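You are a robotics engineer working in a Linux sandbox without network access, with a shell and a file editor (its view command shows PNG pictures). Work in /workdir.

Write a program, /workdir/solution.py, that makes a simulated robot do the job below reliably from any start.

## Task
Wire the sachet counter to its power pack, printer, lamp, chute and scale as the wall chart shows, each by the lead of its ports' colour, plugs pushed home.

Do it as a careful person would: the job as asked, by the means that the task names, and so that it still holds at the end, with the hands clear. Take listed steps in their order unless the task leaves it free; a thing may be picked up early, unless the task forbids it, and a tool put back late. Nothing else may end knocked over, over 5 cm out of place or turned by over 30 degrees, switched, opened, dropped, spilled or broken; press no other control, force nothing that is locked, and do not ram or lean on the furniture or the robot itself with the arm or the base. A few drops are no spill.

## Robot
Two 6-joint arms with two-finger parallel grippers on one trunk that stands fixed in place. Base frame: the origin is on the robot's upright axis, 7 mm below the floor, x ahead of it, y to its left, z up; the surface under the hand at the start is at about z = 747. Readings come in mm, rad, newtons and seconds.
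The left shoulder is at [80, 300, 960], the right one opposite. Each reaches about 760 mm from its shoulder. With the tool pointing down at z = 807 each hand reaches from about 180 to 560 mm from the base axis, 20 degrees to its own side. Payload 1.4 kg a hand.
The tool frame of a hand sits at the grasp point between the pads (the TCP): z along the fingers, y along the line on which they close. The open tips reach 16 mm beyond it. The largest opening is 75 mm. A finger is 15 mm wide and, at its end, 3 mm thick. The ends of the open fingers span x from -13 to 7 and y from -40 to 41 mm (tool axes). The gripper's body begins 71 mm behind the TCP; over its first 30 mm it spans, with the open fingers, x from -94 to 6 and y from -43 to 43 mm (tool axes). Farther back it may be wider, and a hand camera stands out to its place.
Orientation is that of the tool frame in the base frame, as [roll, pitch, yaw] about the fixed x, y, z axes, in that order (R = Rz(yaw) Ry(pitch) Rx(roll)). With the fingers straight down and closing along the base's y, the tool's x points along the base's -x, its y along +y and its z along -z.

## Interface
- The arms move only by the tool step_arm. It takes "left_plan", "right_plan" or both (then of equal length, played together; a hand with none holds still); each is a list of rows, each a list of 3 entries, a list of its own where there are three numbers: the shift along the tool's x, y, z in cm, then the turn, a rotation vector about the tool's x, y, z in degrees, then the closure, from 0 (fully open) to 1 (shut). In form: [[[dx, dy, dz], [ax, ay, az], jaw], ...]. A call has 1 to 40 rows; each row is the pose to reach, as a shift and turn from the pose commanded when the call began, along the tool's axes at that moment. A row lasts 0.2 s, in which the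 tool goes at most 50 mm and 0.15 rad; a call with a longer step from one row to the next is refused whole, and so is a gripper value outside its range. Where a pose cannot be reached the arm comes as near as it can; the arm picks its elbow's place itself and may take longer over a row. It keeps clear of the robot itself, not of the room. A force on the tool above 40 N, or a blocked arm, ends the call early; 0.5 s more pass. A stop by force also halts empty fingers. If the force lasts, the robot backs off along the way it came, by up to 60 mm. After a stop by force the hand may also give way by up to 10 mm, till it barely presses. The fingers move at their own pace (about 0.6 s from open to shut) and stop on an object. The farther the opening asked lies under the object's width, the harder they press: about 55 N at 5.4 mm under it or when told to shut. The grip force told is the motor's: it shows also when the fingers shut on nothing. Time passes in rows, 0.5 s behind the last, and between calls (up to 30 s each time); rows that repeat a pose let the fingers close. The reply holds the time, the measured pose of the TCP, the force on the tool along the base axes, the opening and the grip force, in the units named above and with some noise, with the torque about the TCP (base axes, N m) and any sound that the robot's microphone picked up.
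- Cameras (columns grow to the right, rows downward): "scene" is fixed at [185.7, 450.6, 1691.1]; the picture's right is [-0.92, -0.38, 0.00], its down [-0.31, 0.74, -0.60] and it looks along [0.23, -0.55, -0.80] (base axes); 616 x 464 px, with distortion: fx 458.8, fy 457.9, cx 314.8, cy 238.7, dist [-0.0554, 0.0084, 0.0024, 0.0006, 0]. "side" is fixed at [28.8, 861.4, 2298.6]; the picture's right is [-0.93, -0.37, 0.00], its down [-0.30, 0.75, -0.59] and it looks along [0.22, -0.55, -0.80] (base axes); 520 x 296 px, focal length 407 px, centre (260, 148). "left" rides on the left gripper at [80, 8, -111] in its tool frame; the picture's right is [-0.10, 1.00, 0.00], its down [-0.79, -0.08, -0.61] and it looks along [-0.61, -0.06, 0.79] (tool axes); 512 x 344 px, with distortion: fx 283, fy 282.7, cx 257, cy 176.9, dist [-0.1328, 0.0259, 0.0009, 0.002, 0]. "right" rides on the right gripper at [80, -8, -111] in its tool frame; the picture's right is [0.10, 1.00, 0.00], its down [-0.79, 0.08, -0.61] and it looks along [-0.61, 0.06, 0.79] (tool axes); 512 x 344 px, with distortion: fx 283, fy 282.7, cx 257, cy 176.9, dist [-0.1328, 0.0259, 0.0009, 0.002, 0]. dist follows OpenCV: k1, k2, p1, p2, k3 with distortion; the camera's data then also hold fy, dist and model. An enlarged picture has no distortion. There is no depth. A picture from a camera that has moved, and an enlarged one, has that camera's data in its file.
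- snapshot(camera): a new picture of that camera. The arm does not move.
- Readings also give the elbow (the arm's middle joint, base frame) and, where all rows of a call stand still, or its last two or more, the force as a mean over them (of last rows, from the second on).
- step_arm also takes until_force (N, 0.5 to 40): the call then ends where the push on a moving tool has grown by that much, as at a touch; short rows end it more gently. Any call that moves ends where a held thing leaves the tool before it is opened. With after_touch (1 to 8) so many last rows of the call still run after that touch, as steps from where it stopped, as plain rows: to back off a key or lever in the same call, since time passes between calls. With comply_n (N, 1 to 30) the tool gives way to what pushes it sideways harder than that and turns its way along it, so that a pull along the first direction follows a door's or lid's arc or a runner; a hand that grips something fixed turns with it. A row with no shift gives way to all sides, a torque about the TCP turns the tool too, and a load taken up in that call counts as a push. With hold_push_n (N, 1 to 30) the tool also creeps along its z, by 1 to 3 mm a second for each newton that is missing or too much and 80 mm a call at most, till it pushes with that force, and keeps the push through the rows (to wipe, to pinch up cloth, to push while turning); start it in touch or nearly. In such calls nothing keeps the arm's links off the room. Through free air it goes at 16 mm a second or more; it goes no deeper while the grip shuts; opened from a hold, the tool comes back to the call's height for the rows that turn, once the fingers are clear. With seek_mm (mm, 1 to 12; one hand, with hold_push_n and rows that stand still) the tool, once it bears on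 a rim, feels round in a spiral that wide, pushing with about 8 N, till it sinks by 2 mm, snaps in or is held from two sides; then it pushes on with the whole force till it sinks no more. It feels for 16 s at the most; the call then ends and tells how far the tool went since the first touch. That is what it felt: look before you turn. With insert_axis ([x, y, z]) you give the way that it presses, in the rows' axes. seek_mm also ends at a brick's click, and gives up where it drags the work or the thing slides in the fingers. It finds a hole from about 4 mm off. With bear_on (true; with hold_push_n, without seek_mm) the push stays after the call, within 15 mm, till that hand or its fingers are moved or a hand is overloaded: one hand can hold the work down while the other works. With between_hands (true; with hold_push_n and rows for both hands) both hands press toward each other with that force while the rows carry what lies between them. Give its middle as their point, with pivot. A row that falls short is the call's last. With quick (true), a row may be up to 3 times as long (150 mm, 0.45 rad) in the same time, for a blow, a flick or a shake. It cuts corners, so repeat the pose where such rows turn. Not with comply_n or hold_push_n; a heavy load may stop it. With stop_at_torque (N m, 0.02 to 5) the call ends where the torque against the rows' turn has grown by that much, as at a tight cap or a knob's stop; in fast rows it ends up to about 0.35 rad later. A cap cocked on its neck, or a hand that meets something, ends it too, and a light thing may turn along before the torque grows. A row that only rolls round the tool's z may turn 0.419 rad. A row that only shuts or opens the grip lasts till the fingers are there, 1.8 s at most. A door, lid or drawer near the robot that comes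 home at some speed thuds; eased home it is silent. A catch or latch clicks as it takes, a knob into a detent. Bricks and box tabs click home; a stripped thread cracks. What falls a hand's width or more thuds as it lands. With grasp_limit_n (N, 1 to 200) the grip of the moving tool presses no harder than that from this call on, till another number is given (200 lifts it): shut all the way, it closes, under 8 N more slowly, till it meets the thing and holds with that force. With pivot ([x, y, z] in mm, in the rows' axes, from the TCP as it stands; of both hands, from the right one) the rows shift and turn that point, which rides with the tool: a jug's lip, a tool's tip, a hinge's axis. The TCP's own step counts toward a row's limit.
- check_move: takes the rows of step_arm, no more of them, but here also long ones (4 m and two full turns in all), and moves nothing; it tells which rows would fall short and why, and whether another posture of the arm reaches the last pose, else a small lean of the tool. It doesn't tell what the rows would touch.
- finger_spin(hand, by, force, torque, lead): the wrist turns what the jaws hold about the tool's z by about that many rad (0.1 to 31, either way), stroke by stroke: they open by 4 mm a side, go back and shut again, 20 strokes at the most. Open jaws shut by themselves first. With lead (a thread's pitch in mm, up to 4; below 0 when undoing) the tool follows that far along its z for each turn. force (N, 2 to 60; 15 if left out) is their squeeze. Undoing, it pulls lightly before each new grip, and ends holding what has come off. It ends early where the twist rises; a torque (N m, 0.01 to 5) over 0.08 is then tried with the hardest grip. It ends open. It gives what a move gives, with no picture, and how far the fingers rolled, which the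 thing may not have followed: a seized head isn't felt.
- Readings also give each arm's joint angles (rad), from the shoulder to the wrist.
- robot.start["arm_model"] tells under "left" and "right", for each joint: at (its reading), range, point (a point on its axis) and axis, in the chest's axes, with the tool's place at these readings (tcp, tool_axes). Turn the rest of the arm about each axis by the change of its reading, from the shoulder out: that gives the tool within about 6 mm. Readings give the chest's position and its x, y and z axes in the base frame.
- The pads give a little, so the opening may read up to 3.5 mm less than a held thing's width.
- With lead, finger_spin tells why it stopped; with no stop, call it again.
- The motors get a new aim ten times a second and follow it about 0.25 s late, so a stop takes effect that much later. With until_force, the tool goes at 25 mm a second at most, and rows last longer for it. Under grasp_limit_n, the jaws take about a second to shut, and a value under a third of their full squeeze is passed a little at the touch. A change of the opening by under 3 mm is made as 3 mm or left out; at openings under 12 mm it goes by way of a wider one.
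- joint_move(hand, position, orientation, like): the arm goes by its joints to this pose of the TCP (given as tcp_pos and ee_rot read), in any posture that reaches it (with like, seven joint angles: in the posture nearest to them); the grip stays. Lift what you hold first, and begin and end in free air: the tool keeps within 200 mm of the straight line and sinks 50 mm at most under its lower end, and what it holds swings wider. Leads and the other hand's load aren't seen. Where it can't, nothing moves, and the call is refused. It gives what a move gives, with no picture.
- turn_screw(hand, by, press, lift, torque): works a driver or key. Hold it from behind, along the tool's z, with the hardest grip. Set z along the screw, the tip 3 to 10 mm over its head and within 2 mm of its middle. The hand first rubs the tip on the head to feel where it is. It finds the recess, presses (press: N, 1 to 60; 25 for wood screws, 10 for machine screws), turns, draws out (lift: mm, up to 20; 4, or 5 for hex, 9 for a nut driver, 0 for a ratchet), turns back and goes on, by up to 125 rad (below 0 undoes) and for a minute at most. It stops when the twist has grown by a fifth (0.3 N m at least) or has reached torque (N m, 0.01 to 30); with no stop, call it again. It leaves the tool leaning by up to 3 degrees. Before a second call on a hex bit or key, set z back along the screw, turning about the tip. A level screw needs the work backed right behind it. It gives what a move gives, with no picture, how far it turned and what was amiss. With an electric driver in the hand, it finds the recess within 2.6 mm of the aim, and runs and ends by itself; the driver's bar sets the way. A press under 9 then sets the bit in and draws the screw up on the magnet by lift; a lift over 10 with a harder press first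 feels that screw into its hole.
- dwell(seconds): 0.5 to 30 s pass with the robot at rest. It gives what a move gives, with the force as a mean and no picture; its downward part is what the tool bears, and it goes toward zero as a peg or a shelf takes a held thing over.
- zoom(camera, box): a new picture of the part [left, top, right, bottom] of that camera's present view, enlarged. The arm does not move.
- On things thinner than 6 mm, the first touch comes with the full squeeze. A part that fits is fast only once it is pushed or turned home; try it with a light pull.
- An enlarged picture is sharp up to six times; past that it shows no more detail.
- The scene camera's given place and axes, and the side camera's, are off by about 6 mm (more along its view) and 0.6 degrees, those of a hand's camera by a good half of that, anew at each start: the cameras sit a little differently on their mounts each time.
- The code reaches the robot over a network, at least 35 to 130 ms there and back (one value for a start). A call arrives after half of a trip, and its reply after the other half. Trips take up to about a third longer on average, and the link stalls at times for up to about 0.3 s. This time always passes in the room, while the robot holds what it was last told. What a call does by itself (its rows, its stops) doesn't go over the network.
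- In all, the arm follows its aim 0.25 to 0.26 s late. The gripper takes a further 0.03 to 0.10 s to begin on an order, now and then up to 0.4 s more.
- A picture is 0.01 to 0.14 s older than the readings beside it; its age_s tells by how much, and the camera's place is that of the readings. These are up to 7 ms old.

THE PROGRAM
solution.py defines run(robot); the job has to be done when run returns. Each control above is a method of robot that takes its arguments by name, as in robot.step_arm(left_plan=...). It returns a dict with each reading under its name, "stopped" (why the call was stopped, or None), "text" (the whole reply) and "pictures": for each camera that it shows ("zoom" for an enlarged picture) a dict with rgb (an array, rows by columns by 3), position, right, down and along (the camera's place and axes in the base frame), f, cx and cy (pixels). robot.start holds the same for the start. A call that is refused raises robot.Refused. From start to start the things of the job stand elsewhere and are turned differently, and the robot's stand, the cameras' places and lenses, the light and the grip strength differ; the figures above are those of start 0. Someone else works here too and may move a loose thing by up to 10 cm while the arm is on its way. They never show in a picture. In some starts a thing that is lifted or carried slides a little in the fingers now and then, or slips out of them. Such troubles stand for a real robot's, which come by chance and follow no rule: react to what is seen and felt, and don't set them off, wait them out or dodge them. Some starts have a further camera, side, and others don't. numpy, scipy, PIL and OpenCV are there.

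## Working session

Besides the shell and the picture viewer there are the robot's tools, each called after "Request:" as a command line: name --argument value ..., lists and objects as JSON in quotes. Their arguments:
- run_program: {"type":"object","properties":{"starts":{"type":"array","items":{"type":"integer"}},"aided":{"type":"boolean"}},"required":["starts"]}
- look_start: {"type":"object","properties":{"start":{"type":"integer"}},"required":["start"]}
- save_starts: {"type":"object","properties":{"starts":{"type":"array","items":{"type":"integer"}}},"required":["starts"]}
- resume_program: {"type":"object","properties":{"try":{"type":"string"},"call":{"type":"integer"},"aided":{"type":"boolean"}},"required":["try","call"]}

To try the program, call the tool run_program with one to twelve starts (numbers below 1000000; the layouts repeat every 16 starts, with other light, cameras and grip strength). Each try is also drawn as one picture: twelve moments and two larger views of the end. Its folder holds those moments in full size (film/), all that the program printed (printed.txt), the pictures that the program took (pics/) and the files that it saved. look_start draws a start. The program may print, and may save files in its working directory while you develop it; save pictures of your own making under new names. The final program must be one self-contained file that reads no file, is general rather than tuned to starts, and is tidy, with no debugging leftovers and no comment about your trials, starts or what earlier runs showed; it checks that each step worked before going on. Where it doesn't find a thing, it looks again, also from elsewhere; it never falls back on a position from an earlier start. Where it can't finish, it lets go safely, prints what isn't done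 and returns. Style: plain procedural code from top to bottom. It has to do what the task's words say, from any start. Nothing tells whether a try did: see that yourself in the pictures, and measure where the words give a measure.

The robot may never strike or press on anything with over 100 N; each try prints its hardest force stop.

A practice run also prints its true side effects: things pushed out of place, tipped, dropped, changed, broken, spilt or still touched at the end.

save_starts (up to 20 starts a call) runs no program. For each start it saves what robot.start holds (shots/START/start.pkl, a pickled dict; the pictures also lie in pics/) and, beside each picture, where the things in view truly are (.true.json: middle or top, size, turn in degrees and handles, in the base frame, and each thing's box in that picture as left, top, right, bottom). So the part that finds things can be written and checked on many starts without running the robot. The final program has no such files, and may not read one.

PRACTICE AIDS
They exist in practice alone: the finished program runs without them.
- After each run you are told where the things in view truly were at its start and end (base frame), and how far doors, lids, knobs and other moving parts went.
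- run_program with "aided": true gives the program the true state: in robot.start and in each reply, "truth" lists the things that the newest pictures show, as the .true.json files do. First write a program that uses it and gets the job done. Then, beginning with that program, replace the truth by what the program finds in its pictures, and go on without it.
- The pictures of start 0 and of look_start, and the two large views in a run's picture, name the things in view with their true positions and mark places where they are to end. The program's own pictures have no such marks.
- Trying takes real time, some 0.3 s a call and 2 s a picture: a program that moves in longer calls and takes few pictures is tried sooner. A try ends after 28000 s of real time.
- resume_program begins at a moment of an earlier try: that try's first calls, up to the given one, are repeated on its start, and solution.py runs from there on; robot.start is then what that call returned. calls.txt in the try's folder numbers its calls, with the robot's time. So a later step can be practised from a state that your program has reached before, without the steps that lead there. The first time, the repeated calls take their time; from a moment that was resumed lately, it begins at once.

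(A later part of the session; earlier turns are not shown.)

```bash
cd /workdir && cat src/c_plan.py
```

```text
# ---------------------------------------------------------------- moving about

def hand_points(hand, opening):
    """Balls (x, y, z, radius) in the tool frame that outline the hand, its camera and its wrist."""
    balls = [[x, s * (opening / 2 + thick), z, 0] for z, front, thick in FINGER for x in (front, 6.5) for s in (-1, 1)]
    balls += [[x, y, z, 0] for x in (-94, 6.5) for y in (-44, 44) for z in (-70, -100)]
    return np.array(balls + [[87, 8 * SIDE[hand], -120, 18], [*WRIST, 36]])


def arm_balls(hand, q, opening):
    """The middles, in the base frame, and the radii of balls that outline the hand and the wrist's motors."""
    balls, T = hand_points(hand, opening), forward(hand, q)
    link = turn("z", -SIDE[hand] * q[0]) @ turn("y", q[1] + q[2] + q[3])
    motors = apply(T, WRIST) + np.array([[-62, 0, 0], [0, 0, -WRIST_LINK]]) @ link.T
    return np.concatenate([apply(T, balls[:, :3]), motors]), np.append(balls[:, 3], [36, 42])


def to_trunk(points, radius):
    shelf = np.maximum(points[:, 0] - TRUNK_FRONT, np.abs(points[:, 2] - TRUNK_MIDDLE) - TRUNK_HALF)
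    shoulder = np.maximum(np.hypot(points[:, 0] - 60, np.abs(points[:, 1]) - 300) - 46, points[:, 2] - 1000)
    return (np.minimum(shelf, shoulder) - radius).min()


def clearance(hand, q, opening):
    """The least distance of the hand from the devices, the wall and the trunk, which the robot avoids by its readings."""
    points, radius = arm_balls(hand, q + S["cal"][HAND_AT[hand]:][:6], opening)
    x, y, z = apply(inv(bench_in_base(S["cal"])), points).T
    ports = [port_place(port)[1] for port in S["found"]]
    room = min((np.maximum(-x, z - 220) - radius).min(), to_trunk(points, radius), to_trunk(*arm_balls(hand, q, opening)) - 5)
    if len(ports) == 10:
        weights = np.max([WEIGHTS[0] - x, max(ports) + WEIGHTS[1] - y, z - TABLE - 70], axis=0)
        room = min(room, (weights - radius).min(), (y - min(ports) + 175 - radius).min())
    return room


def room_at(hand, T, opening):
    """The clearance at a pose, in mm; the room left to the joints' ends counts at 200 mm a radian."""
    q = joints_for(hand, T)
    room = 200 * joint_room(q)
    return room if room < 0 else min(room, clearance(hand, q, opening))


def lowest(hand, T):
    balls = hand_points(hand, 20.0)
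    return (apply(T, balls[:, :3])[:, 2] - balls[:, 3]).min()


def distance_to(T, opening, points):
    """How far bench-frame points stay from the fingers, and from the gap between them, at the pose T."""
    x, y, z = apply(inv(T), points).T
    depth, front, thick = np.array(FINGER[::-1]).T
    sides = [x - 6.5, 0.67 * (np.interp(z, depth, front) - x), np.abs(y) - opening / 2 - np.interp(z, depth, thick), z - 16]
    return np.max(sides, axis=0)


def allowed(hand, path):
    """Asks the robot whether the arm would get through these joint aims."""
    rows = rows_for(hand, path[::-1 - len(path) // 40][::-1])
    text = S["robot"].check_move(**{hand + "_plan": rows})["text"]
    dev_check(hand, path, text)  # DEV
    return "fall short" not in text


def find_way(hand, q0, q1, tether):
    """Rows from q0 to q1 that keep the hand clear, above the plugs and within a cord's reach, or None."""
    start, goal, opening = true_pose(hand, q0), true_pose(hand, q1), max(S["opening"][hand], 17.0)

    def margins(q):
        T = true_pose(hand, q)
        slack = tether[1] - np.linalg.norm(T[:3, 3] - tether[0]) if tether else 0
        return np.array([200 * joint_room(q) - 4, clearance(hand, q, opening) - 15, lowest(hand, T) - 20, slack])

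    need = np.minimum(0, np.minimum(margins(q0), margins(q1))) - 2
    swept = between(hand, q0, q1, 22.0, 0.1)
    shares = np.arange(1, len(swept) + 1) / len(swept)
    for bow in ([0, 0, 0], None, [0, 0, 35], [-35, 0, 0], [-35, 0, 35], [35, 0, 0], [-70, 0, 35], [0, 0, 80], [70, 0, 0], [35, 0, 130]):
        path = swept
        if bow is not None:
            places = [start[:3, 3] * (1 - t) + goal[:3, 3] * t + np.sin(np.pi * t) * np.array(bow) for t in shares]
            path = [joints_for(hand, pose(true_pose(hand, q)[:3, :3], place)) for q, place in zip(swept, places)]
        if all((margins(q) > need).all() for q in path) and allowed(hand, path):
            return [q for a, b in zip([q0] + path, path) for q in between(hand, a, b, 35.0, 0.14)]
    return None


def travel(hand, goal, tether=None):
    path = find_way(hand, S["aim"][hand], joints_for(hand, goal), tether)
    if path is None:
        raise Trouble("no clear way for the %s arm" % hand)
    go(hand, path + path[-1:])


def best_pose(hand, poses, need=8):
    """The first of these poses that leaves the arm enough room, or else the roomiest."""
    return max(poses, key=lambda T: min(need, room_at(hand, T, S["opening"][hand])))


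def park_joints(hand):
    return inverse(hand, tool(0, 25, [270, 345 * SIDE[hand], 1060]))


def reset_aim(hand):
    """Commands the parked pose outright, since a stop leaves the command at a place that is not told."""
    parked = forward(hand, park_joints(hand))
    take_reply(S["robot"].joint_move(hand=hand, position=list(parked[:3, 3]),
                                     orientation=list(Rotation.from_matrix(parked[:3, :3]).as_euler("xyz"))))
    S["aim"][hand] = park_joints(hand)
    S["stopped"].discard(hand)


def park(hand):
    if np.abs(S["aim"][hand] - park_joints(hand)).max() > 0.05:
        travel(hand, true_pose(hand, park_joints(hand)))
    if hand in S["stopped"]:
        reset_aim(hand)


def make_way_for(hand):
    """Parks the other arm, and this one too if it has been stopped."""
    for arm in SIDE:
        if arm != hand or arm in S["stopped"]:
            park(arm)


def get_ready(robot):
    """Draws both arms back from the work and calibrates them."""
    S.clear()
    S.update(robot=robot, reply=robot.start, found=list(range(5)), doubt=np.diag(PRIOR ** 2), cal=np.zeros(len(PRIOR)),
             plugged=[], snapped=set(), suspect=[], snaps=0, tried=[], sighted=[], stopped=set(),
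             edge=np.array([0, 0, np.inf]), slack=dict.fromkeys(SIDE, 0.0), opening=dict.fromkeys(SIDE, OPEN))
    S["cal"][PORT_Y:PORT_Y + 5] = PORT_PITCH * np.arange(2, -3, -1)
    S["lens"] = {hand: robot.start["pictures"][hand] for hand in SIDE}
    S["given mount"] = {hand: inv(read_pose(hand)) @ given_camera(S["lens"][hand]) for hand in SIDE}
    S["trail"] = {hand: 0.85 * np.array([FRICTION, FRICTION]) for hand in SIDE}
    S["mount"] = dict(S["given mount"])
    S["aim"] = {hand: read_joints(hand) for hand in SIDE}
    for hand in SIDE:
        start = read_pose(hand)
        back = inverse(hand, shifted(start, x=min(0, 290 - start[0, 3]), z=np.clip(980 - start[2, 3], -10, 80)))
        play(hand, between(hand, S["aim"][hand], back) + between(hand, back, park_joints(hand)))
        reset_aim(hand)
    for hand in SIDE:
        calibrate_mount(hand)
        calibrate_arm(hand)
        park(hand)
    dev_print("cal", S["cal"][:14], np.degrees(S["cal"][14:24]), np.degrees(S["cal"][24:]))  # DEV
```

```bash
cd /workdir && cat src/e_grip.py
```

```text
# ---------------------------------------------------------------- taking and laying down

def grip_pose(pitch, along, roll=0, flip=0, radius=RADIUS, opening=0.0):
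    """The tool in the frame of a thing that lies on the table, with the open fingers touching the table."""
    lean, tilt = np.radians(pitch), np.radians(roll)
    height = 6.5 * abs(np.sin(lean)) + 16 * np.cos(lean) - radius / np.cos(tilt) + (opening / 2 + 3) * abs(np.tan(tilt))
    return pose(turn("x", tilt), [along, 0, 0]) @ tool(flip, pitch, [0, 0, height])


def plugging_grip(skew=0, pitch=LEAN):
    return pose(turn("z", np.radians(skew)), [-6, 0, 0]) @ grip_pose(pitch, -6.5)


def opening_for(colour, behind=0.0, grip=np.eye(4)):
    """How far the fingers open to take a lead this far behind its plug."""
    return 15.0 if behind else WIDTH[colour] + 12 + 18 * abs(grip[0, 1])


def above(T, height=LIFT):
    """A pose over T; a hand that leans aside draws back along that lean."""
    aside = T[:3, 1] * T[2, 1]
    return shifted(T, -height * aside[0], -height * aside[1], height)


def ports_of(colour):
    """The ports that a lead is plugged into."""
    return [port for port in S["plugged"] if COLOURS[port % 5] == colour]


def tether_of(colour, behind=0.0):
    """Where a lead is already plugged in, and how far from there the hand may carry it."""
    return (cord_start(ports_of(colour)[0]), LEAD - behind - 65) if ports_of(colour) else None


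def apart_from(plug, colour, points):
    """The points that do not belong to this plug."""
    x, y, _ = apply(inv(plug), points).T
    return points[box_distance(x - PIN[colour] / 2, y, BODY + PIN[colour] / 2, WIDTH[colour] / 2, 1) > 2]


def free_room(colour, thing, behind, grip, clouds):
    """How far the other leads stay from a grasp. Those that hang in the air are less surely placed."""
    others = np.concatenate([apart_from(thing, colour, clouds[other]) if other in ("black", "white") and not behind else clouds[other]
                             for other in clouds if other != colour])
    doubt = np.clip((others[:, 2] - TABLE - 8) / 2, 0, 5)
    return (distance_to(thing @ grip, opening_for(colour, behind, grip), others) - doubt).min(initial=50.0)


def sight_plug(hand, colour, guess, spread, reach):
    """Takes a close picture of a plug; gives its pose and the line of sight."""
    view = look_at(hand, guess[:3, 3], reach)
    plug, match = fit_plug(view, colour, guess, spread)
    if match < 0.8:
        plug, match = max((plug, match), fit_plug(view, colour, guess, 2 * np.array(spread)), key=lambda fit: fit[1])
    if match < 0.6:
        raise Trouble("the %s plug is not where it was expected" % colour)
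    ray = plug[:3, 3] - view["camera"][:3, 3]
    return plug, ray / np.linalg.norm(ray)


def find_again(move):
    """Looks from close by for the plug or piece of cord that is to be taken. From there, shadows pass for black."""
    hand, colour, thing = move["hand"], move["colour"], move["thing"]
    layers, clouds = make_map([look_at(hand, thing[:3, 3], 70)])
    found = [cord_at(clouds[colour], thing[:2, 3], heading_of(thing))] if move["behind"] else find_plugs(layers, clouds, colour)
    del clouds["black"]
    for now in found:
        if now is not None and np.linalg.norm(gap(now, thing) * [40, 40, 40, 1, 1, 1]) < 22:
            dev_print("  again", gap(now, thing)[2:5] * [57, 1, 1], free_room(colour, now, move["behind"], move["grip"], clouds))  # DEV
            if free_room(colour, now, move["behind"], move["grip"], clouds) < -2:
                raise Trouble("another lead is in the way of the %s one" % colour)
            return now
    S["sighted"] = [] if move["behind"] else found
    raise Trouble("the %s lead does not lie as it seemed to" % colour)


def check_held(hand, colour, behind=0.0, flat=True):
    """Raises unless the fingers hold a cord, a plug, or, with flat, a plug the right way up."""
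    least, most = (WIDTH[colour] - 3.5, WIDTH[colour] + 1) if flat else (2 * RADIUS - 3.5, 2 * WIDTH[colour] - 12)
    if not (EMPTY if behind else least) < S["reply"][hand + "_width"] < (2 * CORD + 1 if behind else most):
        raise Trouble("the fingers do not hold the %s lead" % colour)


def pick_up(move, thing):
    """Lowers the fingers to the table around a thing, shuts and lifts them. Tells how far ahead it sits in them."""
    hand, goal = move["hand"], thing @ move["grip"]
    if room_at(hand, goal, S["opening"][hand]) < 0:
        raise Trouble("no room to take the %s lead" % move["colour"])
    S["sighted"], aim = [], goal
    settle(hand, above(goal, 16), TIPS, [1.8, 1.8, 4])
    for _ in range(2):
        steer(hand, shifted(aim, z=2), TIPS)
        settle(hand, aim, TIPS, [2, 2, 3], 2)
        press(hand, aim, TIPS, [0, 0, -5.5 if move["behind"] else -3.5])
        dev_print("  down", gap(here(hand), goal) * [57, 57, 57, 1, 1, 1])  # DEV
        miss = (apply(here(hand), TIPS) - apply(goal, TIPS))[:2]
        if abs(miss @ goal[:2, 1]) < 2.5 or not move["behind"]:
            break
        aim = shifted(goal, *(-0.7 * miss))
    set_fingers(hand, 0.0)
    along = apply(move["grip"] @ inv(here(hand)), thing[:3, 3])[0]
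    dev_print("  shut", S["reply"][hand + "_width"], along)  # DEV
    check_held(hand, move["colour"], move["behind"], move["target"] is None)
    glide(hand, above(goal), 14)
    check_held(hand, move["colour"], move["behind"], move["target"] is None)
    return along


def release(hand, place, height=LIFT):
    """Opens the hand and lifts it off a place. A bent cord stays wedged in it until it is wide open."""
    opening = max(S["opening"][hand], min(S["reply"][hand + "_width"] + 13, 30))
    set_fingers(hand, opening)
    for rise in (min(18, height), height):
        q = joints_for(hand, best_pose(hand, [shifted(above(place, rise), x=x) for x in (0, -rise / 3, rise / 3)], 4))
        play(hand, between(hand, S["aim"][hand], q, 15.0))
        S["opening"][hand] = max(opening, min(opening + 2 * clearance(hand, q, opening) - 6, 60))


def shift_lead(move):
    """Takes a plug, or the cord behind it, from above and lays it where it is easier to get at.

    A flat plug that stands on its edge is tipped over on the way.
    """
    hand, colour, grip = move["hand"], move["colour"], move["grip"]
    S["opening"][hand] = opening_for(colour, move["behind"])
    travel(hand, above(move["thing"] @ grip))
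    pick_up(move, find_again(move))
    goal = shifted(move["target"] @ grip, z=2)
    if 2 * CORD + 1 < S["reply"][hand + "_width"] < WIDTH[colour] - 3.5:
        rolls = np.array([0.85, -0.85]) - np.arctan2(grip[1, 2], -grip[2, 2])
        goal = best_pose(hand, [move["target"] @ pose(turn("x", roll), [0, 0, 12]) @ grip for roll in rolls])
    travel(hand, above(goal), tether_of(colour, move["behind"]))
    glide(hand, above(goal, 10), 14)
    settle(hand, goal, TIPS, [8, 8, 3], 2)
    dev_print("  laid", gap(here(hand), goal) * [57, 57, 57, 1, 1, 1], S["reply"][hand + "_width"])  # DEV
    release(hand, goal)


# ---------------------------------------------------------------- plugging in

def sight_port(hand, port, plug):
    """Where this hand finds the port's seat, judged by the plates around it. plug hides a part of them."""
    view = look_at(hand, port_place(port), 70)
    solids = [apply(seat(other), solid) for other in S["plugged"] for solid in plug_solids(COLOURS[other % 5])[:2]]
    solids += [apply(plug, solid) for solid in plug_solids(COLOURS[port % 5])]
    view["free"] *= 1 - cover(view, view["camera"], solids, 1.5)
    arm = np.eye(6)
    arm[3:, :3] = np.cross(np.eye(3), port_place(port) - view["camera"][:3, 3]).T
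    prior, camera = arm.T @ np.diag(np.array([0.008, 0.008, 0.008, 3, 2, 2]) ** -2.0) @ arm, view["camera"]
    for blur in (3, 2, 2, 1, 1, 0, 0):
        plates = {other: match_plate(view, camera, port_place(other), COLOURS[other % 5], blur) for other in range(10)}
        plates = {other: plate for other, plate in plates.items()
                  if plate and plate["quality"] > (0.25 if blur else 0.6) and (other % 5 or blur < 3)}
        share = {other: 1.0 if other == port else 0.2 for other in plates}
        H = prior + sum(share[other] * plate["H"] for other, plate in plates.items())
        b = sum(share[other] * plate["b"] for other, plate in plates.items()) - prior @ gap(camera, view["camera"])
        camera = nudge(camera, np.linalg.solve(H, b))
    dev_print("  port", port, gap(view["camera"] @ inv(camera) @ seat(port), seat(port))[3:], {k: round(p["quality"], 2) for k, p in plates.items()})  # DEV
    return view["camera"] @ inv(camera) @ seat(port)


def push_home(hand, home, tip, pin):
    """Pushes a plug that touches its port, harder and harder while it goes in, till it snaps home.

    Then it eases off, and tells how far the plug is short of its seat.
    """
    def short():
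        return apply(home, tip)[0] - apply(here(hand), tip)[0]

    strained = 0
    for force in (5, 9, 13, 17, 21, 22, 27):
        if force > 13 and short() > pin - 2.5 or force > 21 and short() > 5.5 or short() < -8:
            break
        if force > 21:
            press_harder(hand, force)
        else:
            press(hand, shifted(home, x=min(5 - short(), 2)), tip, [force, 0, 0], 4)
            strained = force
        dev_print("  push", force, apply(here(hand), tip) - apply(home, tip) + [pin, 0, 0], turn("z", -S["cal"][0]) @ S["reply"][hand + "_wrist_force"], gap(here(hand), home)[:3] * 57)  # DEV
        if S["snaps"] or S["reply"]["stopped"] or S["reply"][hand + "_width"] < 2 * RADIUS - 3.5:
            break
    rest = shifted(home, *(apply(here(hand), tip) - apply(home, tip)))
    if hand not in S["stopped"]:
        press(hand, rest, tip, [1, 0, 0], 1)
    while hand in S["stopped"] and felt_push(hand) > 3 and strained > -15:
        strained -= np.clip(felt_push(hand) / 2, 2, 8)
        press(hand, shifted(rest, x=5 * min(strained, 0)), tip, [max(strained, 0), 0, 0], 1)
        dev_print("  ease", strained, felt_push(hand), apply(here(hand), tip) - apply(home, tip) + [pin, 0, 0], gap(here(hand), home)[:3] * 57)  # DEV
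    return short()


def leave_port(hand, port):
    S["plugged"] = sorted({*S["plugged"], port})
    if S["snaps"]:
        S["snapped"].add(port)
    set_fingers(hand, opening_for(COLOURS[port % 5]))
    glide(hand, shifted(here(hand), x=-25, z=45), 14)


def take_plug(move):
    """Takes a plug from behind, after two close looks from different sides. Gives it in the tool frame."""
    hand, colour = move["hand"], move["colour"]
    S["opening"][hand] = opening_for(colour, 0, move["grip"])
    travel(hand, best_pose(hand, [above(move["thing"] @ plugging_grip(move["skew"], pitch), 65) for pitch in (15, 25, 35, LEAN)]))
    first, steep = sight_plug(hand, colour, find_again(move), [0.1, 2, 4, 4, 1.5, 0.1], 30)
    travel(hand, above(first @ move["grip"], 26))
    plug, flat = sight_plug(hand, colour, first, [3, 3, 1.5, 0.1, 2, 3.5], 26)
    along = np.linalg.lstsq(np.c_[flat, steep], first[:3, 3] - plug[:3, 3], rcond=None)[0][0]
    ahead = pick_up(move, pose(turn("z", np.radians(heading_of(plug))), plug[:3, 3] + flat * np.clip(along, -7, 7)))
    return inv(plugging_grip()) @ pose(np.eye(3), [ahead, 0, 0])


def plug_in(hand, port, held):
    """Carries the held plug to its port, lines it up by sight and pushes it in."""
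    colour, grip = COLOURS[port % 5], plugging_grip()
    before = best_pose(hand, [shifted(seat(port) @ inv(held), x=x) for x in (-55, -45, -35, -25)])
    away = min(PIN[colour] + 20, seat(port)[0, 3] - (before @ held)[0, 3])
    travel(hand, shifted(before, z=24), tether_of(colour))
    glide(hand, shifted(seat(port) @ inv(held), x=-away, z=-2), 10)
    for _ in range(5):
        check_held(hand, colour)
        plug, _ = sight_plug(hand, colour, here(hand) @ held, [1.5, 3, 0.8, 1, 0.5, 1.5], 19)
        held = inv(here(hand)) @ plug
        dev_print("  held", gap(grip @ held, np.eye(4)) * [57, 57, 57, 1, 1, 1], S["reply"][hand + "_width"])  # DEV
        home, tip = sight_port(hand, port, plug) @ inv(held), apply(held, [BODY + PIN[colour], 0, 0])
        if apply(home, KNUCKLE)[0] > 0 or np.abs(gap(grip @ held, np.eye(4))[:3]).max() > 0.2:
            raise Trouble("the %s plug sits askew in the fingers" % colour)
        S["snaps"] = 0
        settle(hand, shifted(home, x=-PIN[colour] - 3), tip, [2, 0.9, 0.9])
        steer(hand, shifted(home, x=-PIN[colour] + 2), tip)
        dev_print("  touch", apply(here(hand), tip) - apply(home, tip) + [PIN[colour], 0, 0])  # DEV
        check_held(hand, colour)
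        if push_home(hand, home, tip, PIN[colour]) < 5 or S["snaps"]:
            leave_port(hand, port)
            return S["snaps"] or check_port(port)
        if hand in S["stopped"]:
            break
        for pull in (4, 8, 12, 16):
            if apply(here(hand), tip)[0] > apply(home, tip)[0] - PIN[colour] + 2.5:
                press(hand, shifted(home, x=-PIN[colour]), tip, [-pull, 0, 0], 4)
                dev_print("  pull", pull, apply(here(hand), tip) - apply(home, tip) + [PIN[colour], 0, 0])  # DEV
        if apply(here(hand), tip)[0] > apply(home, tip)[0] - PIN[colour] + 2.5:
            push_home(hand, home, tip, PIN[colour])
            leave_port(hand, port)
            return check_port(port)
        glide(hand, shifted(home, x=-away), 7)
    raise Trouble("the %s plug does not go in" % colour)


def hands_for(port):
    """The hands that can plug into this port, the nearer one first."""
    home = seat(port) @ plugging_grip()
    able = [hand for hand in SIDE if joint_room(joints_for(hand, home)) > 0.15 and room_at(hand, shifted(home, x=-30), 17.0) > 5]
    return sorted(able, key=lambda hand: abs(joints_for(hand, home)[0]))


def sight_seated(hand, port):
    """Looks at a port from above. Gives its seat and how far the plug stands out of it, or None without a plug."""
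    y = port_place(port)[1]
    S["opening"][hand] = opening_for(COLOURS[port % 5])
    travel(hand, best_pose(hand, [tool(0, pitch, [x, y, 70]) for pitch, x in ((0, -108), (12, -95), (25, -80), (LEAN, -60))]))
    home = sight_port(hand, port, seat(port))
    view = look_at(hand, home[:3, 3], 32)
    fits = [fit_plug(view, COLOURS[port % 5], shifted(home, x=-out), [0.5, 1, 1, 1.2, 0.4, 0.3]) for out in (0, 3, 6, 9)]
    plug, match = max(fits, key=lambda fit: fit[1])
    dev_print("seated", port, home[0, 3] - plug[0, 3], [round(fit[1], 2) for fit in fits])  # DEV
    return home, home[0, 3] - plug[0, 3] if match > 0.6 else None


def push_again(hand, port, home, out):
    """Grips a plug that stands out of its port and pushes it home."""
    colour, grip = COLOURS[port % 5], plugging_grip()
    travel(hand, shifted(home @ grip, x=-out - 20, z=35))
    settle(hand, shifted(home @ grip, x=-out - 4, z=16), TIPS, [2, 1.5, 3])
    settle(hand, shifted(home @ grip, x=-out), TIPS, [2, 1.2, 1.5])
    set_fingers(hand, 0.0)
    check_held(hand, colour)
    S["snaps"] = 0
    push_home(hand, home @ grip, apply(inv(grip), [BODY + PIN[colour], 0, 0]), PIN[colour])
    leave_port(hand, port)


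def check_port(port):
    """Makes sure that a plug is home, and forgets it if it has come out. Tells whether it is home."""
    def is_home():
        return out is not None and out < (3.2 if port in S["snapped"] else 1.8)

    hand = hands_for(port)[0]
    make_way_for(hand)
    home, out = sight_seated(hand, port)
    if out is not None and not is_home():
        push_again(hand, port, home, out)
        home, out = sight_seated(hand, port)
    if out is None:
        S["plugged"].remove(port)
        S["snapped"].discard(port)
    return is_home()


def let_go(hand):
    """After a mishap: puts down what the hand holds, opens it and draws it back."""
    if np.abs(S["aim"][hand] - park_joints(hand)).max() < 0.05:
        return
    now, width = here(hand), S["reply"][hand + "_width"]
    x, _, z = apply(now, TIPS)
    stops = [now]
    if S["opening"][hand] == 0 and width > EMPTY and z > TABLE + 15 and x < -2 * BODY - 2:
        lower = [shifted(now, x=min(0, -75 - x), z=share * (TABLE + 6 - z)) for share in (0, 0.25, 0.5, 0.75, 1)]
        stops += itertools.takewhile(lambda T: room_at(hand, T, width) > 0, lower)
    for T in stops:
        play(hand, between(hand, S["aim"][hand], joints_for(hand, T), 8.0))
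    release(hand, stops[-1], np.clip(40 - lowest(hand, stops[-1]), 10, 75))
```

```bash
cd /workdir && cat src/f_plan.py; cat src/dev.py
```

```text
# ---------------------------------------------------------------- choosing the next move

def survey(first):
    """Pictures of the whole table, from both hands in turn."""
    views = []
    for hand in sorted(SIDE, key=lambda hand: hand != first):
        make_way_for(hand)
        y = 200 * SIDE[hand] - 10
        near = [tool(0, pitch, [x, y, 195]) for pitch in (-12, 0, 15) for x in range(-280, -150, 10)]
        near = [T for T in near if apply(bench_in_base(S["cal"]) @ T, camera_mount(hand)[:3, 3])[0] > TRUNK_FRONT + 10]
        far = [tool(0, pitch, [-160, y, 195]) for pitch in (0, 10, 20)]
        for poses in (far, near) if hand == first else (near, far):
            travel(hand, best_pose(hand, poses))
            if S["opening"][hand] and set_fingers(hand, 0.0) > EMPTY:
                raise Trouble("a lead hangs in the %s hand" % hand)
            views += [look(hand, box) for box in ((0, 0, 300, 202), (212, 0, 512, 202))]
    return views


def on_table(places):
    return np.c_[places, np.full(len(places), TABLE + 5)]


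def loose_ends(colour, layers, clouds):
    """The ends of a lead that are still to be plugged in. Adds the lead's hidden parts to its cloud."""
    ports = sorted((port for port in range(10) if COLOURS[port % 5] == colour), key=lambda port: port_place(port)[1])
    free = [port for port in ports if port not in S["plugged"]]
    if not free or len(clouds[colour]) < 30:
        return []
    plugs = [next((near for near in S["sighted"] if np.linalg.norm(near[:2, 3] - plug[:2, 3]) < 10), plug)
             for plug in find_plugs(layers, clouds, colour)[:len(free)]]
    known = [plug[:2, 3] for plug in plugs] + [cord_start(port)[:2] for port in ports if port not in free]
    middle = clouds[colour][len(clouds[colour]) // 2, :2]
    line = trace(clouds[colour], *(known or [trace(clouds[colour], middle)[-1]]))
    hidden = max(0.0, LEAD - STEP * len(line) - BODY * (2 - len(free))) * len(known[:1])
    lines = [line, line[::-1]] if plugs else [line[::-1], line]
    ends = [{"colour": colour, "plug": plug, "line": line, "hidden": hidden * (plug is None)}
            for plug, line, _ in zip(plugs + [None, None], lines, free)]
    for end, port in zip(sorted(ends, key=lambda end: end["line"][0, 1]), free):
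        end["port"] = port
    clouds[colour] = np.concatenate([clouds[colour], on_table(line), *[on_table(apply(plug, solid)[:, :2]) for plug in plugs for solid in plug_solids(colour)]])
    return ends


def openness(places):
    """How far places are from the table's edges and from under the robot's trunk."""
    ahead = apply(bench_in_base(S["cal"]), on_table(places))[:, 0] - TRUNK_FRONT - 30
    return np.min([to_edge(places), ahead, places[:, 0] - MAP_CORNER[0], places[:, 1] - MAP_CORNER[1] - 50], axis=0)


def plan_spots():
    """A grid of places and headings for laying a plug down, and how surely each hand can take it there."""
    grid = np.stack(np.meshgrid(np.arange(-230.0, -35, 20), np.arange(-460.0, 401, 25), np.arange(-180.0, 180, 20), indexing="ij"), -1)
    S["spots"], S["handy"] = grid.reshape(-1, 3), {}
    for hand in SIDE:
        able = [room_at(hand, lying(*spot) @ plugging_grip(), 29.0) > 6 for spot in S["spots"]]
        S["handy"][hand] = uniform_filter(np.reshape(able, grid.shape[:3]) * 1.0, 3, mode=["nearest", "nearest", "wrap"]).ravel() * able


def direction(headings):
    return np.c_[np.cos(np.radians(headings)), np.sin(np.radians(headings))]


def carry_cost(end, behind, places, headings):
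    """What speaks against carrying a lead to these places: a taut cord, or its far end pushed out of reach."""
    far, tether = end["line"][-1], tether_of(end["colour"], behind)
    if tether:
        return np.where(np.linalg.norm(places - tether[0][:2], axis=1) > tether[1], np.inf, 0)
    slack = np.maximum(0, LEAD - behind - 60 - np.linalg.norm(places - 60 * direction(headings) - far, axis=1))
    pushed = far + slack[:, None] * direction(bearing(far - end["line"][-12:][0]))
    return 0.04 * slack + 0.5 * np.maximum(0, min(50, openness(far[None])[0]) - openness(pushed))


def detour(colour, places):
    """How far places lie to the left or right of both ports of a lead."""
    right, left = sorted(port_place(port)[1] for port in range(10) if COLOURS[port % 5] == colour)
    return np.maximum(places[:, 1] - left, right - places[:, 1])


def crossings(end, layers, clouds):
    """For each lead that lies over this one, how far behind the plug it does so."""
    along = np.arange(0, max(1, STEP * (len(end["line"]) - 1) - HANG / 2 * len(ports_of(end["colour"]))))
    line = np.array([np.interp(along, STEP * np.arange(len(end["line"])), part) for part in end["line"].T]).T
    shown, over = sample(layers[end["colour"]], line - MAP_CORNER), {}
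    for other in COLOURS:
        if other != end["colour"] and len(clouds[other]):
            apart, nearest = cKDTree(clouds[other][:, :2]).query(line)
            hanging = (clouds[other][nearest, 2] > TABLE + 12) | (len(ports_of(other)) == 2)
            under = (apart < 3) & (hanging | (shown < 0.4 * np.median(shown)))
            if under.any():
                over[other] = along[under] + end["hidden"]
    return over


def beyond(start, places, points):
    """How far the straight ways from start to these places go past a cloud of points."""
    first = np.full(90, np.inf)
    for spread in (-3, 0, 3):
        np.minimum.at(first, np.int32((bearing(points - start) + spread) % 360 // 4) % 90, np.linalg.norm(points - start, axis=1))
    return np.linalg.norm(places - start, axis=1) - first[np.int32(bearing(places - start) % 360 // 4) % 90]


def tangle_cost(end, behind, start, places, clouds):
    """What speaks against carrying a lead that lies under others: it lifts them, or hooks round them."""
    cost = np.zeros(len(places))
    for other, along in end["over"].items():
        finished, points = len(ports_of(other)) == 2, clouds[other][:, :2]
        cost += max(0, 130 - np.abs(along - behind).min()) * (0.1 if finished else 0.2)
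        if along.max() > behind:
            for outside, weight in ((-np.inf, 6), (25, 30), (75, 120)) if finished else ((-np.inf, 35),):
                cost += weight * np.clip(beyond(start, places, points[detour(end["colour"], points) > outside]) / 50, 0, 1)
    return cost


def tried_cost(colour, kind, places):
    earlier = [place for other, done, place in S["tried"] if (other, done) == (colour, kind)]
    return 14 * np.exp(-(cdist(places, np.reshape(earlier, (-1, 2))) / 35) ** 2).sum(1)


def plug_moves(end, clouds):
    """The ways to plug this end in as it lies."""
    colour, plug, goal, moves = end["colour"], end["plug"], cord_start(end["port"])[None, :2], []
    carry = min(60, carry_cost(end, 0, goal, [0])[0]) + tangle_cost(end, 0, plug[:2, 3], goal, clouds)[0]
    for (rank, hand), skew in itertools.product(enumerate(hands_for(end["port"])), SKEWS):
        grip = plugging_grip(skew)
        free = free_room(colour, plug, 0, grip, clouds)
        room = min(room_at(hand, above(plug @ grip, height), opening_for(colour, 0, grip)) for height in (0, LIFT / 2, LIFT))
        if room > 5 and free > 2.5:
            cost = carry + 2 * rank + 0.25 * abs(skew) + 0.5 * max(0, 14 - room) + max(0, 7 - free)
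            cost += tried_cost(colour, "plug", [plug[:2, 3]])[0]
            moves.append(dict(end, hand=hand, thing=plug, behind=0, grip=grip, skew=skew, target=None, cost=cost))
    return moves


def steep_grips(end, clouds):
    """The ways to take this end from above, by its plug or by its cord: for each hand and turn, the best."""
    colour, line = end["colour"], end["line"]
    things = [(0, end["plug"])] + [(STEP * k + end["hidden"], cord_at(clouds[colour], line[k], bearing(line[k - 2] - line[k + 2])))
                                   for k in range(9, len(line) - 14, 3)]
    for behind, thing in things:
        if thing is None or openness(thing[None, :2, 3])[0] < (-25 if to_edge(thing[:2, 3]) > 12 else np.inf):
            continue
        opening, best = opening_for(colour, behind), {}
        around = dict(clouds, own=on_table(line[np.abs(STEP * np.arange(len(line)) + end["hidden"] - behind) > 60]))
        for flip, (pitch, roll) in itertools.product((0, 180), TILTS):
            along = -10 * np.sin(np.radians(pitch)) * (-1 if flip else 1)
            grip = grip_pose(pitch, along, roll, flip, CORD if behind else RADIUS, opening)
            free = free_room(colour, thing, behind, grip, around)
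            for hand in SIDE if free > 2.5 else []:
                room = min(room_at(hand, above(thing @ grip, height), opening) for height in (0, LIFT))
                cost = 0.1 * abs(pitch) + (0.5 if behind else 0.2) * abs(roll) + 0.5 * max(0, 16 - room) + max(0, 7 - free)
                cost += tried_cost(colour, "take", [thing[:2, 3]])[0] + (6 + 0.04 * behind if behind else 0)
                if room > 4 and cost < best.get((hand, flip), {"cost": np.inf})["cost"]:
                    best[hand, flip] = dict(end, hand=hand, thing=thing, behind=behind, grip=grip, cost=cost)
        if best:
            yield list(best.values())


def spot_costs(end, clouds):
    """How badly each spot suits this end's plug."""
    colour, places, ahead = end["colour"], S["spots"][:, :2], direction(S["spots"][:, 2])
    others = cKDTree(np.concatenate([clouds[other][:, :2] for other in clouds if other != colour]))
    clear = np.min([others.query(places + along * ahead)[0] + bonus for along, bonus in ((-40, 10), (-15, 0), (5, 0), (25, 5))], axis=0)
    cost = 30 * (1 - np.max([S["handy"][hand] for hand in hands_for(end["port"])], axis=0))
    cost += np.maximum(0, 36 - clear) + np.maximum(0, 40 - openness(places)) + np.maximum(0, places[:, 0] + 70)
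    for other in COLOURS:
        if len(ports_of(other)) == 2:
            outside = detour(colour, clouds[other])
            cost += 40 * (detour(colour, places) > outside[outside > 75].min(initial=np.inf) - 20)
    return cost + tried_cost(colour, "lay", places) + 0.02 * np.linalg.norm(places - cord_start(end["port"])[:2], axis=1)


def shift_moves(end, clouds, limit):
    """The ways to lay this end down elsewhere that cost less than limit."""
    headings, line, suits, moves = S["spots"][:, 2], end["line"], spot_costs(end, clouds), []
    for grips in steep_grips(end, clouds):
        behind, thing = grips[0]["behind"], grips[0]["thing"]
        places = S["spots"][:, :2] - behind * direction(headings)
        cost = 12 + suits + carry_cost(end, behind, places, headings) + 0.02 * np.linalg.norm(places - thing[:2, 3], axis=1)
        cost += 0.12 * np.maximum(0, np.abs(wrap(headings - bearing(places - line[-1]))) - 50) + np.maximum(0, 20 - openness(places))
        cost += np.maximum(tangle_cost(end, behind, thing[:2, 3], places, clouds),
                           tangle_cost(end, behind, line[0], cord_start(end["port"])[None, :2], clouds))
        to_plug = line[0] - places
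        trailing = np.abs(wrap(headings - bearing(to_plug))) + np.maximum(0, behind - end["hidden"] + 30 - np.linalg.norm(to_plug, axis=1))
        cost += max(0, behind - 35) * trailing / 250
        for move in grips:
            for spot in np.argsort(cost)[:300]:
                if move["cost"] + cost[spot] >= limit:
                    break
                target = lying(*places[spot], headings[spot], CORD if behind else RADIUS)
                if (all(room_at(move["hand"], above(target @ move["grip"], height), 29.0) > 12 for height in (0, LIFT))
                        and free_room(end["colour"], target, behind, move["grip"], clouds) > 0):
                    limit = move["cost"] + cost[spot]
                    moves.append(dict(move, target=target, cost=limit))
    return moves


def next_move(ends, layers, clouds):
    """The best move. Leads on top come first, and those near the devices, as the others will hang over them."""
    best = {"cost": np.inf}
    seated = [apply(seat(port), solid) for port in S["plugged"] for solid in plug_solids(COLOURS[port % 5])[:2]]
    clouds = dict(clouds, seated=np.concatenate(seated + [np.zeros((0, 3))]))
    for end in ends:
        end["over"], out = crossings(end, layers, clouds), -end["line"][:, 0].mean()
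        begun = ports_of(end["colour"]) or any(colour == end["colour"] for colour, _, _ in S["tried"][-1:])
        waiting = 0.15 * out + 0.4 * min(out, 110) + 25 * sum(not ports_of(other) for other in end["over"])
        end["turn"] = (0 if begun else waiting) + 20 * (end["port"] < 5 and not ports_of(end["colour"]))
    for end in sorted(ends, key=lambda end: end["turn"]):
        moves = plug_moves(end, clouds) if end["plug"] is not None else []
        limit = min([best["cost"] - end["turn"]] + [move["cost"] for move in moves])
        if limit > 12:
            moves += shift_moves(end, clouds, limit)
        dev_print("  end", end["colour"], end["port"], end["line"][0].round(), end["plug"] is not None, round(end["hidden"]), {c: (int(a.min()), int(a.max())) for c, a in end["over"].items()}, round(end["turn"]), [(m["hand"][0], m["behind"], m["target"] is None, round(m["cost"])) for m in moves[-2:]])  # DEV
        best = min([best] + [dict(move, cost=move["cost"] + end["turn"]) for move in moves], key=lambda move: move["cost"])
    return best if "hand" in best else None


# ---------------------------------------------------------------- the job

def do_next_move():
    """Looks the table over and makes the move that helps most. A try that fails is remembered twice."""
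    views = survey(max(SIDE, key=lambda hand: np.abs(S["aim"][hand] - park_joints(hand)).max()))
    if "spots" not in S:
        find_edge(views)
        plan_spots()
    layers, clouds = make_map(views)
    ends = [end for colour in COLOURS for end in loose_ends(colour, layers, clouds)]
    move = next_move(ends, layers, clouds)
    dev_move(views, clouds, ends, move)  # DEV
    if move is None:
        raise Trouble("no lead can be taken as it lies")
    make_way_for(move["hand"])
    if move["target"] is None:
        S["tried"] += [(move["colour"], "plug", move["thing"][:2, 3])] * 2
        plug_in(move["hand"], move["port"], take_plug(move))
    else:
        S["tried"] += [(move["colour"], "lay", apply(move["target"], [move["behind"], 0, 0])[:2])]
        S["tried"] += [(move["colour"], "take", move["thing"][:2, 3])] * 2
        shift_lead(move)
    S["tried"].pop()


def attempt(step, *arguments):
    """Runs a step. If it fails, says why and brings the hands back to a safe state."""
    try:
        return step(*arguments)
    except (Trouble, S["robot"].Refused) as trouble:
        print("Setback:", trouble)
        dev_print("TROUBLE", trouble)  # DEV
        for hand in SIDE:
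            let_go(hand)
    return None


def run(robot):
    home = []
    try:
        get_ready(robot)
        for _ in range(34):
            while S["suspect"]:
                attempt(check_port, S["suspect"].pop())
            if len(S["plugged"]) < 10:
                attempt(do_next_move)
            else:
                home = [port for port in sorted(range(10), key=lambda port: port_place(port)[1]) if attempt(check_port, port)]
                if len(S["plugged"]) == 10:
                    break
        for hand in SIDE:
            S["opening"][hand] = OPEN
            attempt(park, hand)
    except (Trouble, robot.Refused) as trouble:
        print("Giving up:", trouble)
    for port in sorted(set(range(10)) - set(home)):
        print("Not done: the %s plug is not home in the %s." % (COLOURS[port % 5], DEVICES[port - 5] if port > 4 else "counter"))
    print("%d of 10 plugs are home." % len(home))
    dev_end(home)  # DEV
import pickle, time, os
np.set_printoptions(precision=2, suppress=True, linewidth=200, legacy="1.25")
DEV = {"n": 0, "log": None}
def dev_print(*a):
    if DEV["log"] is None: DEV["log"] = open("log.txt", "a")
    print("[%s|%d]" % (S["reply"].get("t"), DEV["n"]), *[round(float(x), 2) if isinstance(x, (float, np.floating)) else x for x in a], file=DEV["log"], flush=True)
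def dev_state():
    return {k: v for k, v in S.items() if k not in ("robot", "lens", "map")}
def dev_reply(r):
    DEV["n"] += 1
    extra = [l for l in r["text"].split("\n") if not l.startswith(("left_", "right_", "t:", "chest", "left joints", "right joints", "stops so far", "hardest"))]
    if extra: dev_print("   >>", extra)
    with open("replies.pkl", "ab") as f: pickle.dump((DEV["n"], dict(S["aim"]), {k: v for k, v in r.items() if k not in ("pictures", "text")}), f)
def dev_picture(hand, picture):
    DEV["n"] += 1
    if not os.path.exists("lens.pkl"): pickle.dump(S["lens"], open("lens.pkl", "wb"))
    st = dev_state(); st["reply"] = {k: v for k, v in S["reply"].items() if k not in ("pictures", "text")}
    with open("shots.pkl", "ab") as f: pickle.dump((DEV["n"], hand, {k: v for k, v in picture.items() if k != "rgb"}, st), f)
def dev_truth(colour, near=None):
    ts = [t for t in S["reply"].get("truth") or [] if t["name"] == colour + " plug"]
    out = []
    for t in ts:
        heading = t["yaw"] + 90 - np.degrees(S["cal"][0])
        p = apply(inv(bench_in_base(S["cal"])), t["centre"]) - (PIN[colour] - BOOT) / 2 * np.array([np.cos(np.radians(heading)), np.sin(np.radians(heading)), 0])
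        out.append(np.r_[p, wrap(heading), t["tilt"]])
    if near is not None and out: return min(out, key=lambda o: np.linalg.norm(o[:2] - near[:2]))
    return out
def dev_save(name, rgb):
    os.makedirs("dbg", exist_ok=True)
    cv2.imwrite("dbg/%04d_%s.jpg" % (DEV["n"], name), np.clip(rgb, 0, 255).astype(np.uint8)[:, :, ::-1], [cv2.IMWRITE_JPEG_QUALITY, 92])
def dev_map_image(views, clouds, plugs=(), lines=(), marks=()):
    grid = map_grid(); a = np.zeros(grid.shape); best = np.zeros(grid.shape[:2])
    for view in views:
        shade, ground, seen, _ = top_view(view, grid)
        w = np.minimum(cv2.distanceTransform(np.uint8(seen), cv2.DIST_L2, 3), 30) / np.linalg.norm(grid - view["camera"][:3, 3], axis=2) ** 2
        a[w > best] = np.clip(120 * np.exp(shade - ground), 0, 255)[w > best]; best = np.maximum(best, w)
    b = np.ascontiguousarray(np.full(a.shape, 110.0) * (best > 0)[..., None]); a = np.ascontiguousarray(a)
    px = lambda p: np.round(np.asarray(p)[..., :2] - MAP_CORNER).astype(np.int32)
    for c, rgb in zip(COLOURS, [(0, 0, 0), (255, 255, 255), (255, 220, 0), (255, 0, 0), (0, 60, 255)]):
        for p in px(clouds[c]): b[max(p[1] - 1, 0):p[1] + 1, max(p[0] - 1, 0):p[0] + 1] = rgb
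    for line in lines: cv2.polylines(b, [px(line)], False, (0, 255, 255), 1)
    shape = [[-16, 11, 0], [16, 11, 0], [30, 0, 0], [16, -11, 0], [-16, -11, 0]]
    for p in plugs: cv2.polylines(a, [px(apply(p, shape))], True, (0, 255, 0), 1)
    for p in marks: cv2.polylines(a, [px(apply(p, 0.7 * np.array(shape)))], True, (255, 0, 255), 2)
    return [np.ascontiguousarray(i.transpose(1, 0, 2)[::-1, ::-1]).astype(np.uint8) for i in (a, b)]
def dev_resume(robot, folder, n):
    with open("/workdir/runs/%s/shots.pkl" % folder, "rb") as f:
        while True:
            k, hand, pic, st = pickle.load(f)
            if k > n: break
    assert k == n + 1
    S.clear(); S.update(st); S["robot"] = robot; S["reply"] = robot.start; DEV["n"] = n
    S["lens"] = pickle.load(open("/workdir/runs/%s/lens.pkl" % folder, "rb"))
def dev_overlay(view, colour, plugs):
    im = view["image"]; im = np.clip(255 * (im / np.percentile(im, 99)) ** 0.7, 0, 255).astype(np.uint8).copy()
    for plug, rgb in zip(plugs, [(0, 255, 0), (255, 0, 255)]):
        for p in project(view, view["camera"], apply(plug, plug_edges(colour, apply(inv(plug), view["camera"][:3, 3])).mean(0))):
            cv2.circle(im, tuple(int(round(x * 16)) for x in p), 16, rgb, -1, cv2.LINE_AA, 4)
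    return im[::-1, ::-1].copy()
def dev_fit(views, colour, guess, plug, match):
    dev_print("  fit", colour, gap(inv(guess) @ plug, np.eye(4)) * [57.3, 57.3, 57.3, 1, 1, 1], match)
    dev_save("fit", np.hstack([dev_overlay(v, colour, [plug]) for v in views]))
def dev_check(hand, path, text):
    DEV["n"] += 1
    if "fall short" in text or DEV["n"] < 14: dev_print("   check", text[:200], [int(clearance(hand, q, 17)) for q in path])
def dev_move(views, clouds, ends, move):
    marks = [] if move is None else [move["thing"]] + ([move["target"]] if move["target"] is not None else [])
    if move: dev_print("MOVE", move["hand"], move["colour"], move["port"], "behind", move["behind"], [np.r_[m[:2, 3], heading_of(m)].round() for m in marks], "grip", np.round(move["grip"][:3, 2], 1), round(move["cost"]), "s%d" % move["skew"] if move.get("skew") else "")
    DEV["map"] = np.hstack(dev_map_image(views, clouds, [e["plug"] for e in ends if e["plug"] is not None], [e["line"] for e in ends], marks))
    dev_save("map", DEV["map"])

import builtins
def print(*a, **k):
    first = a[0] if a and isinstance(a[0], str) else ""
    if first == "Setback:": DEV["setbacks"] = DEV.get("setbacks", 0) + 1
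    elif not first.startswith("Not done") and "plugs are home" not in first: builtins.print(*a, **k)
def dev_end(home):
    builtins.print("home", len(home), "plugged", len(S["plugged"]), "setbacks", DEV.get("setbacks", 0))
```

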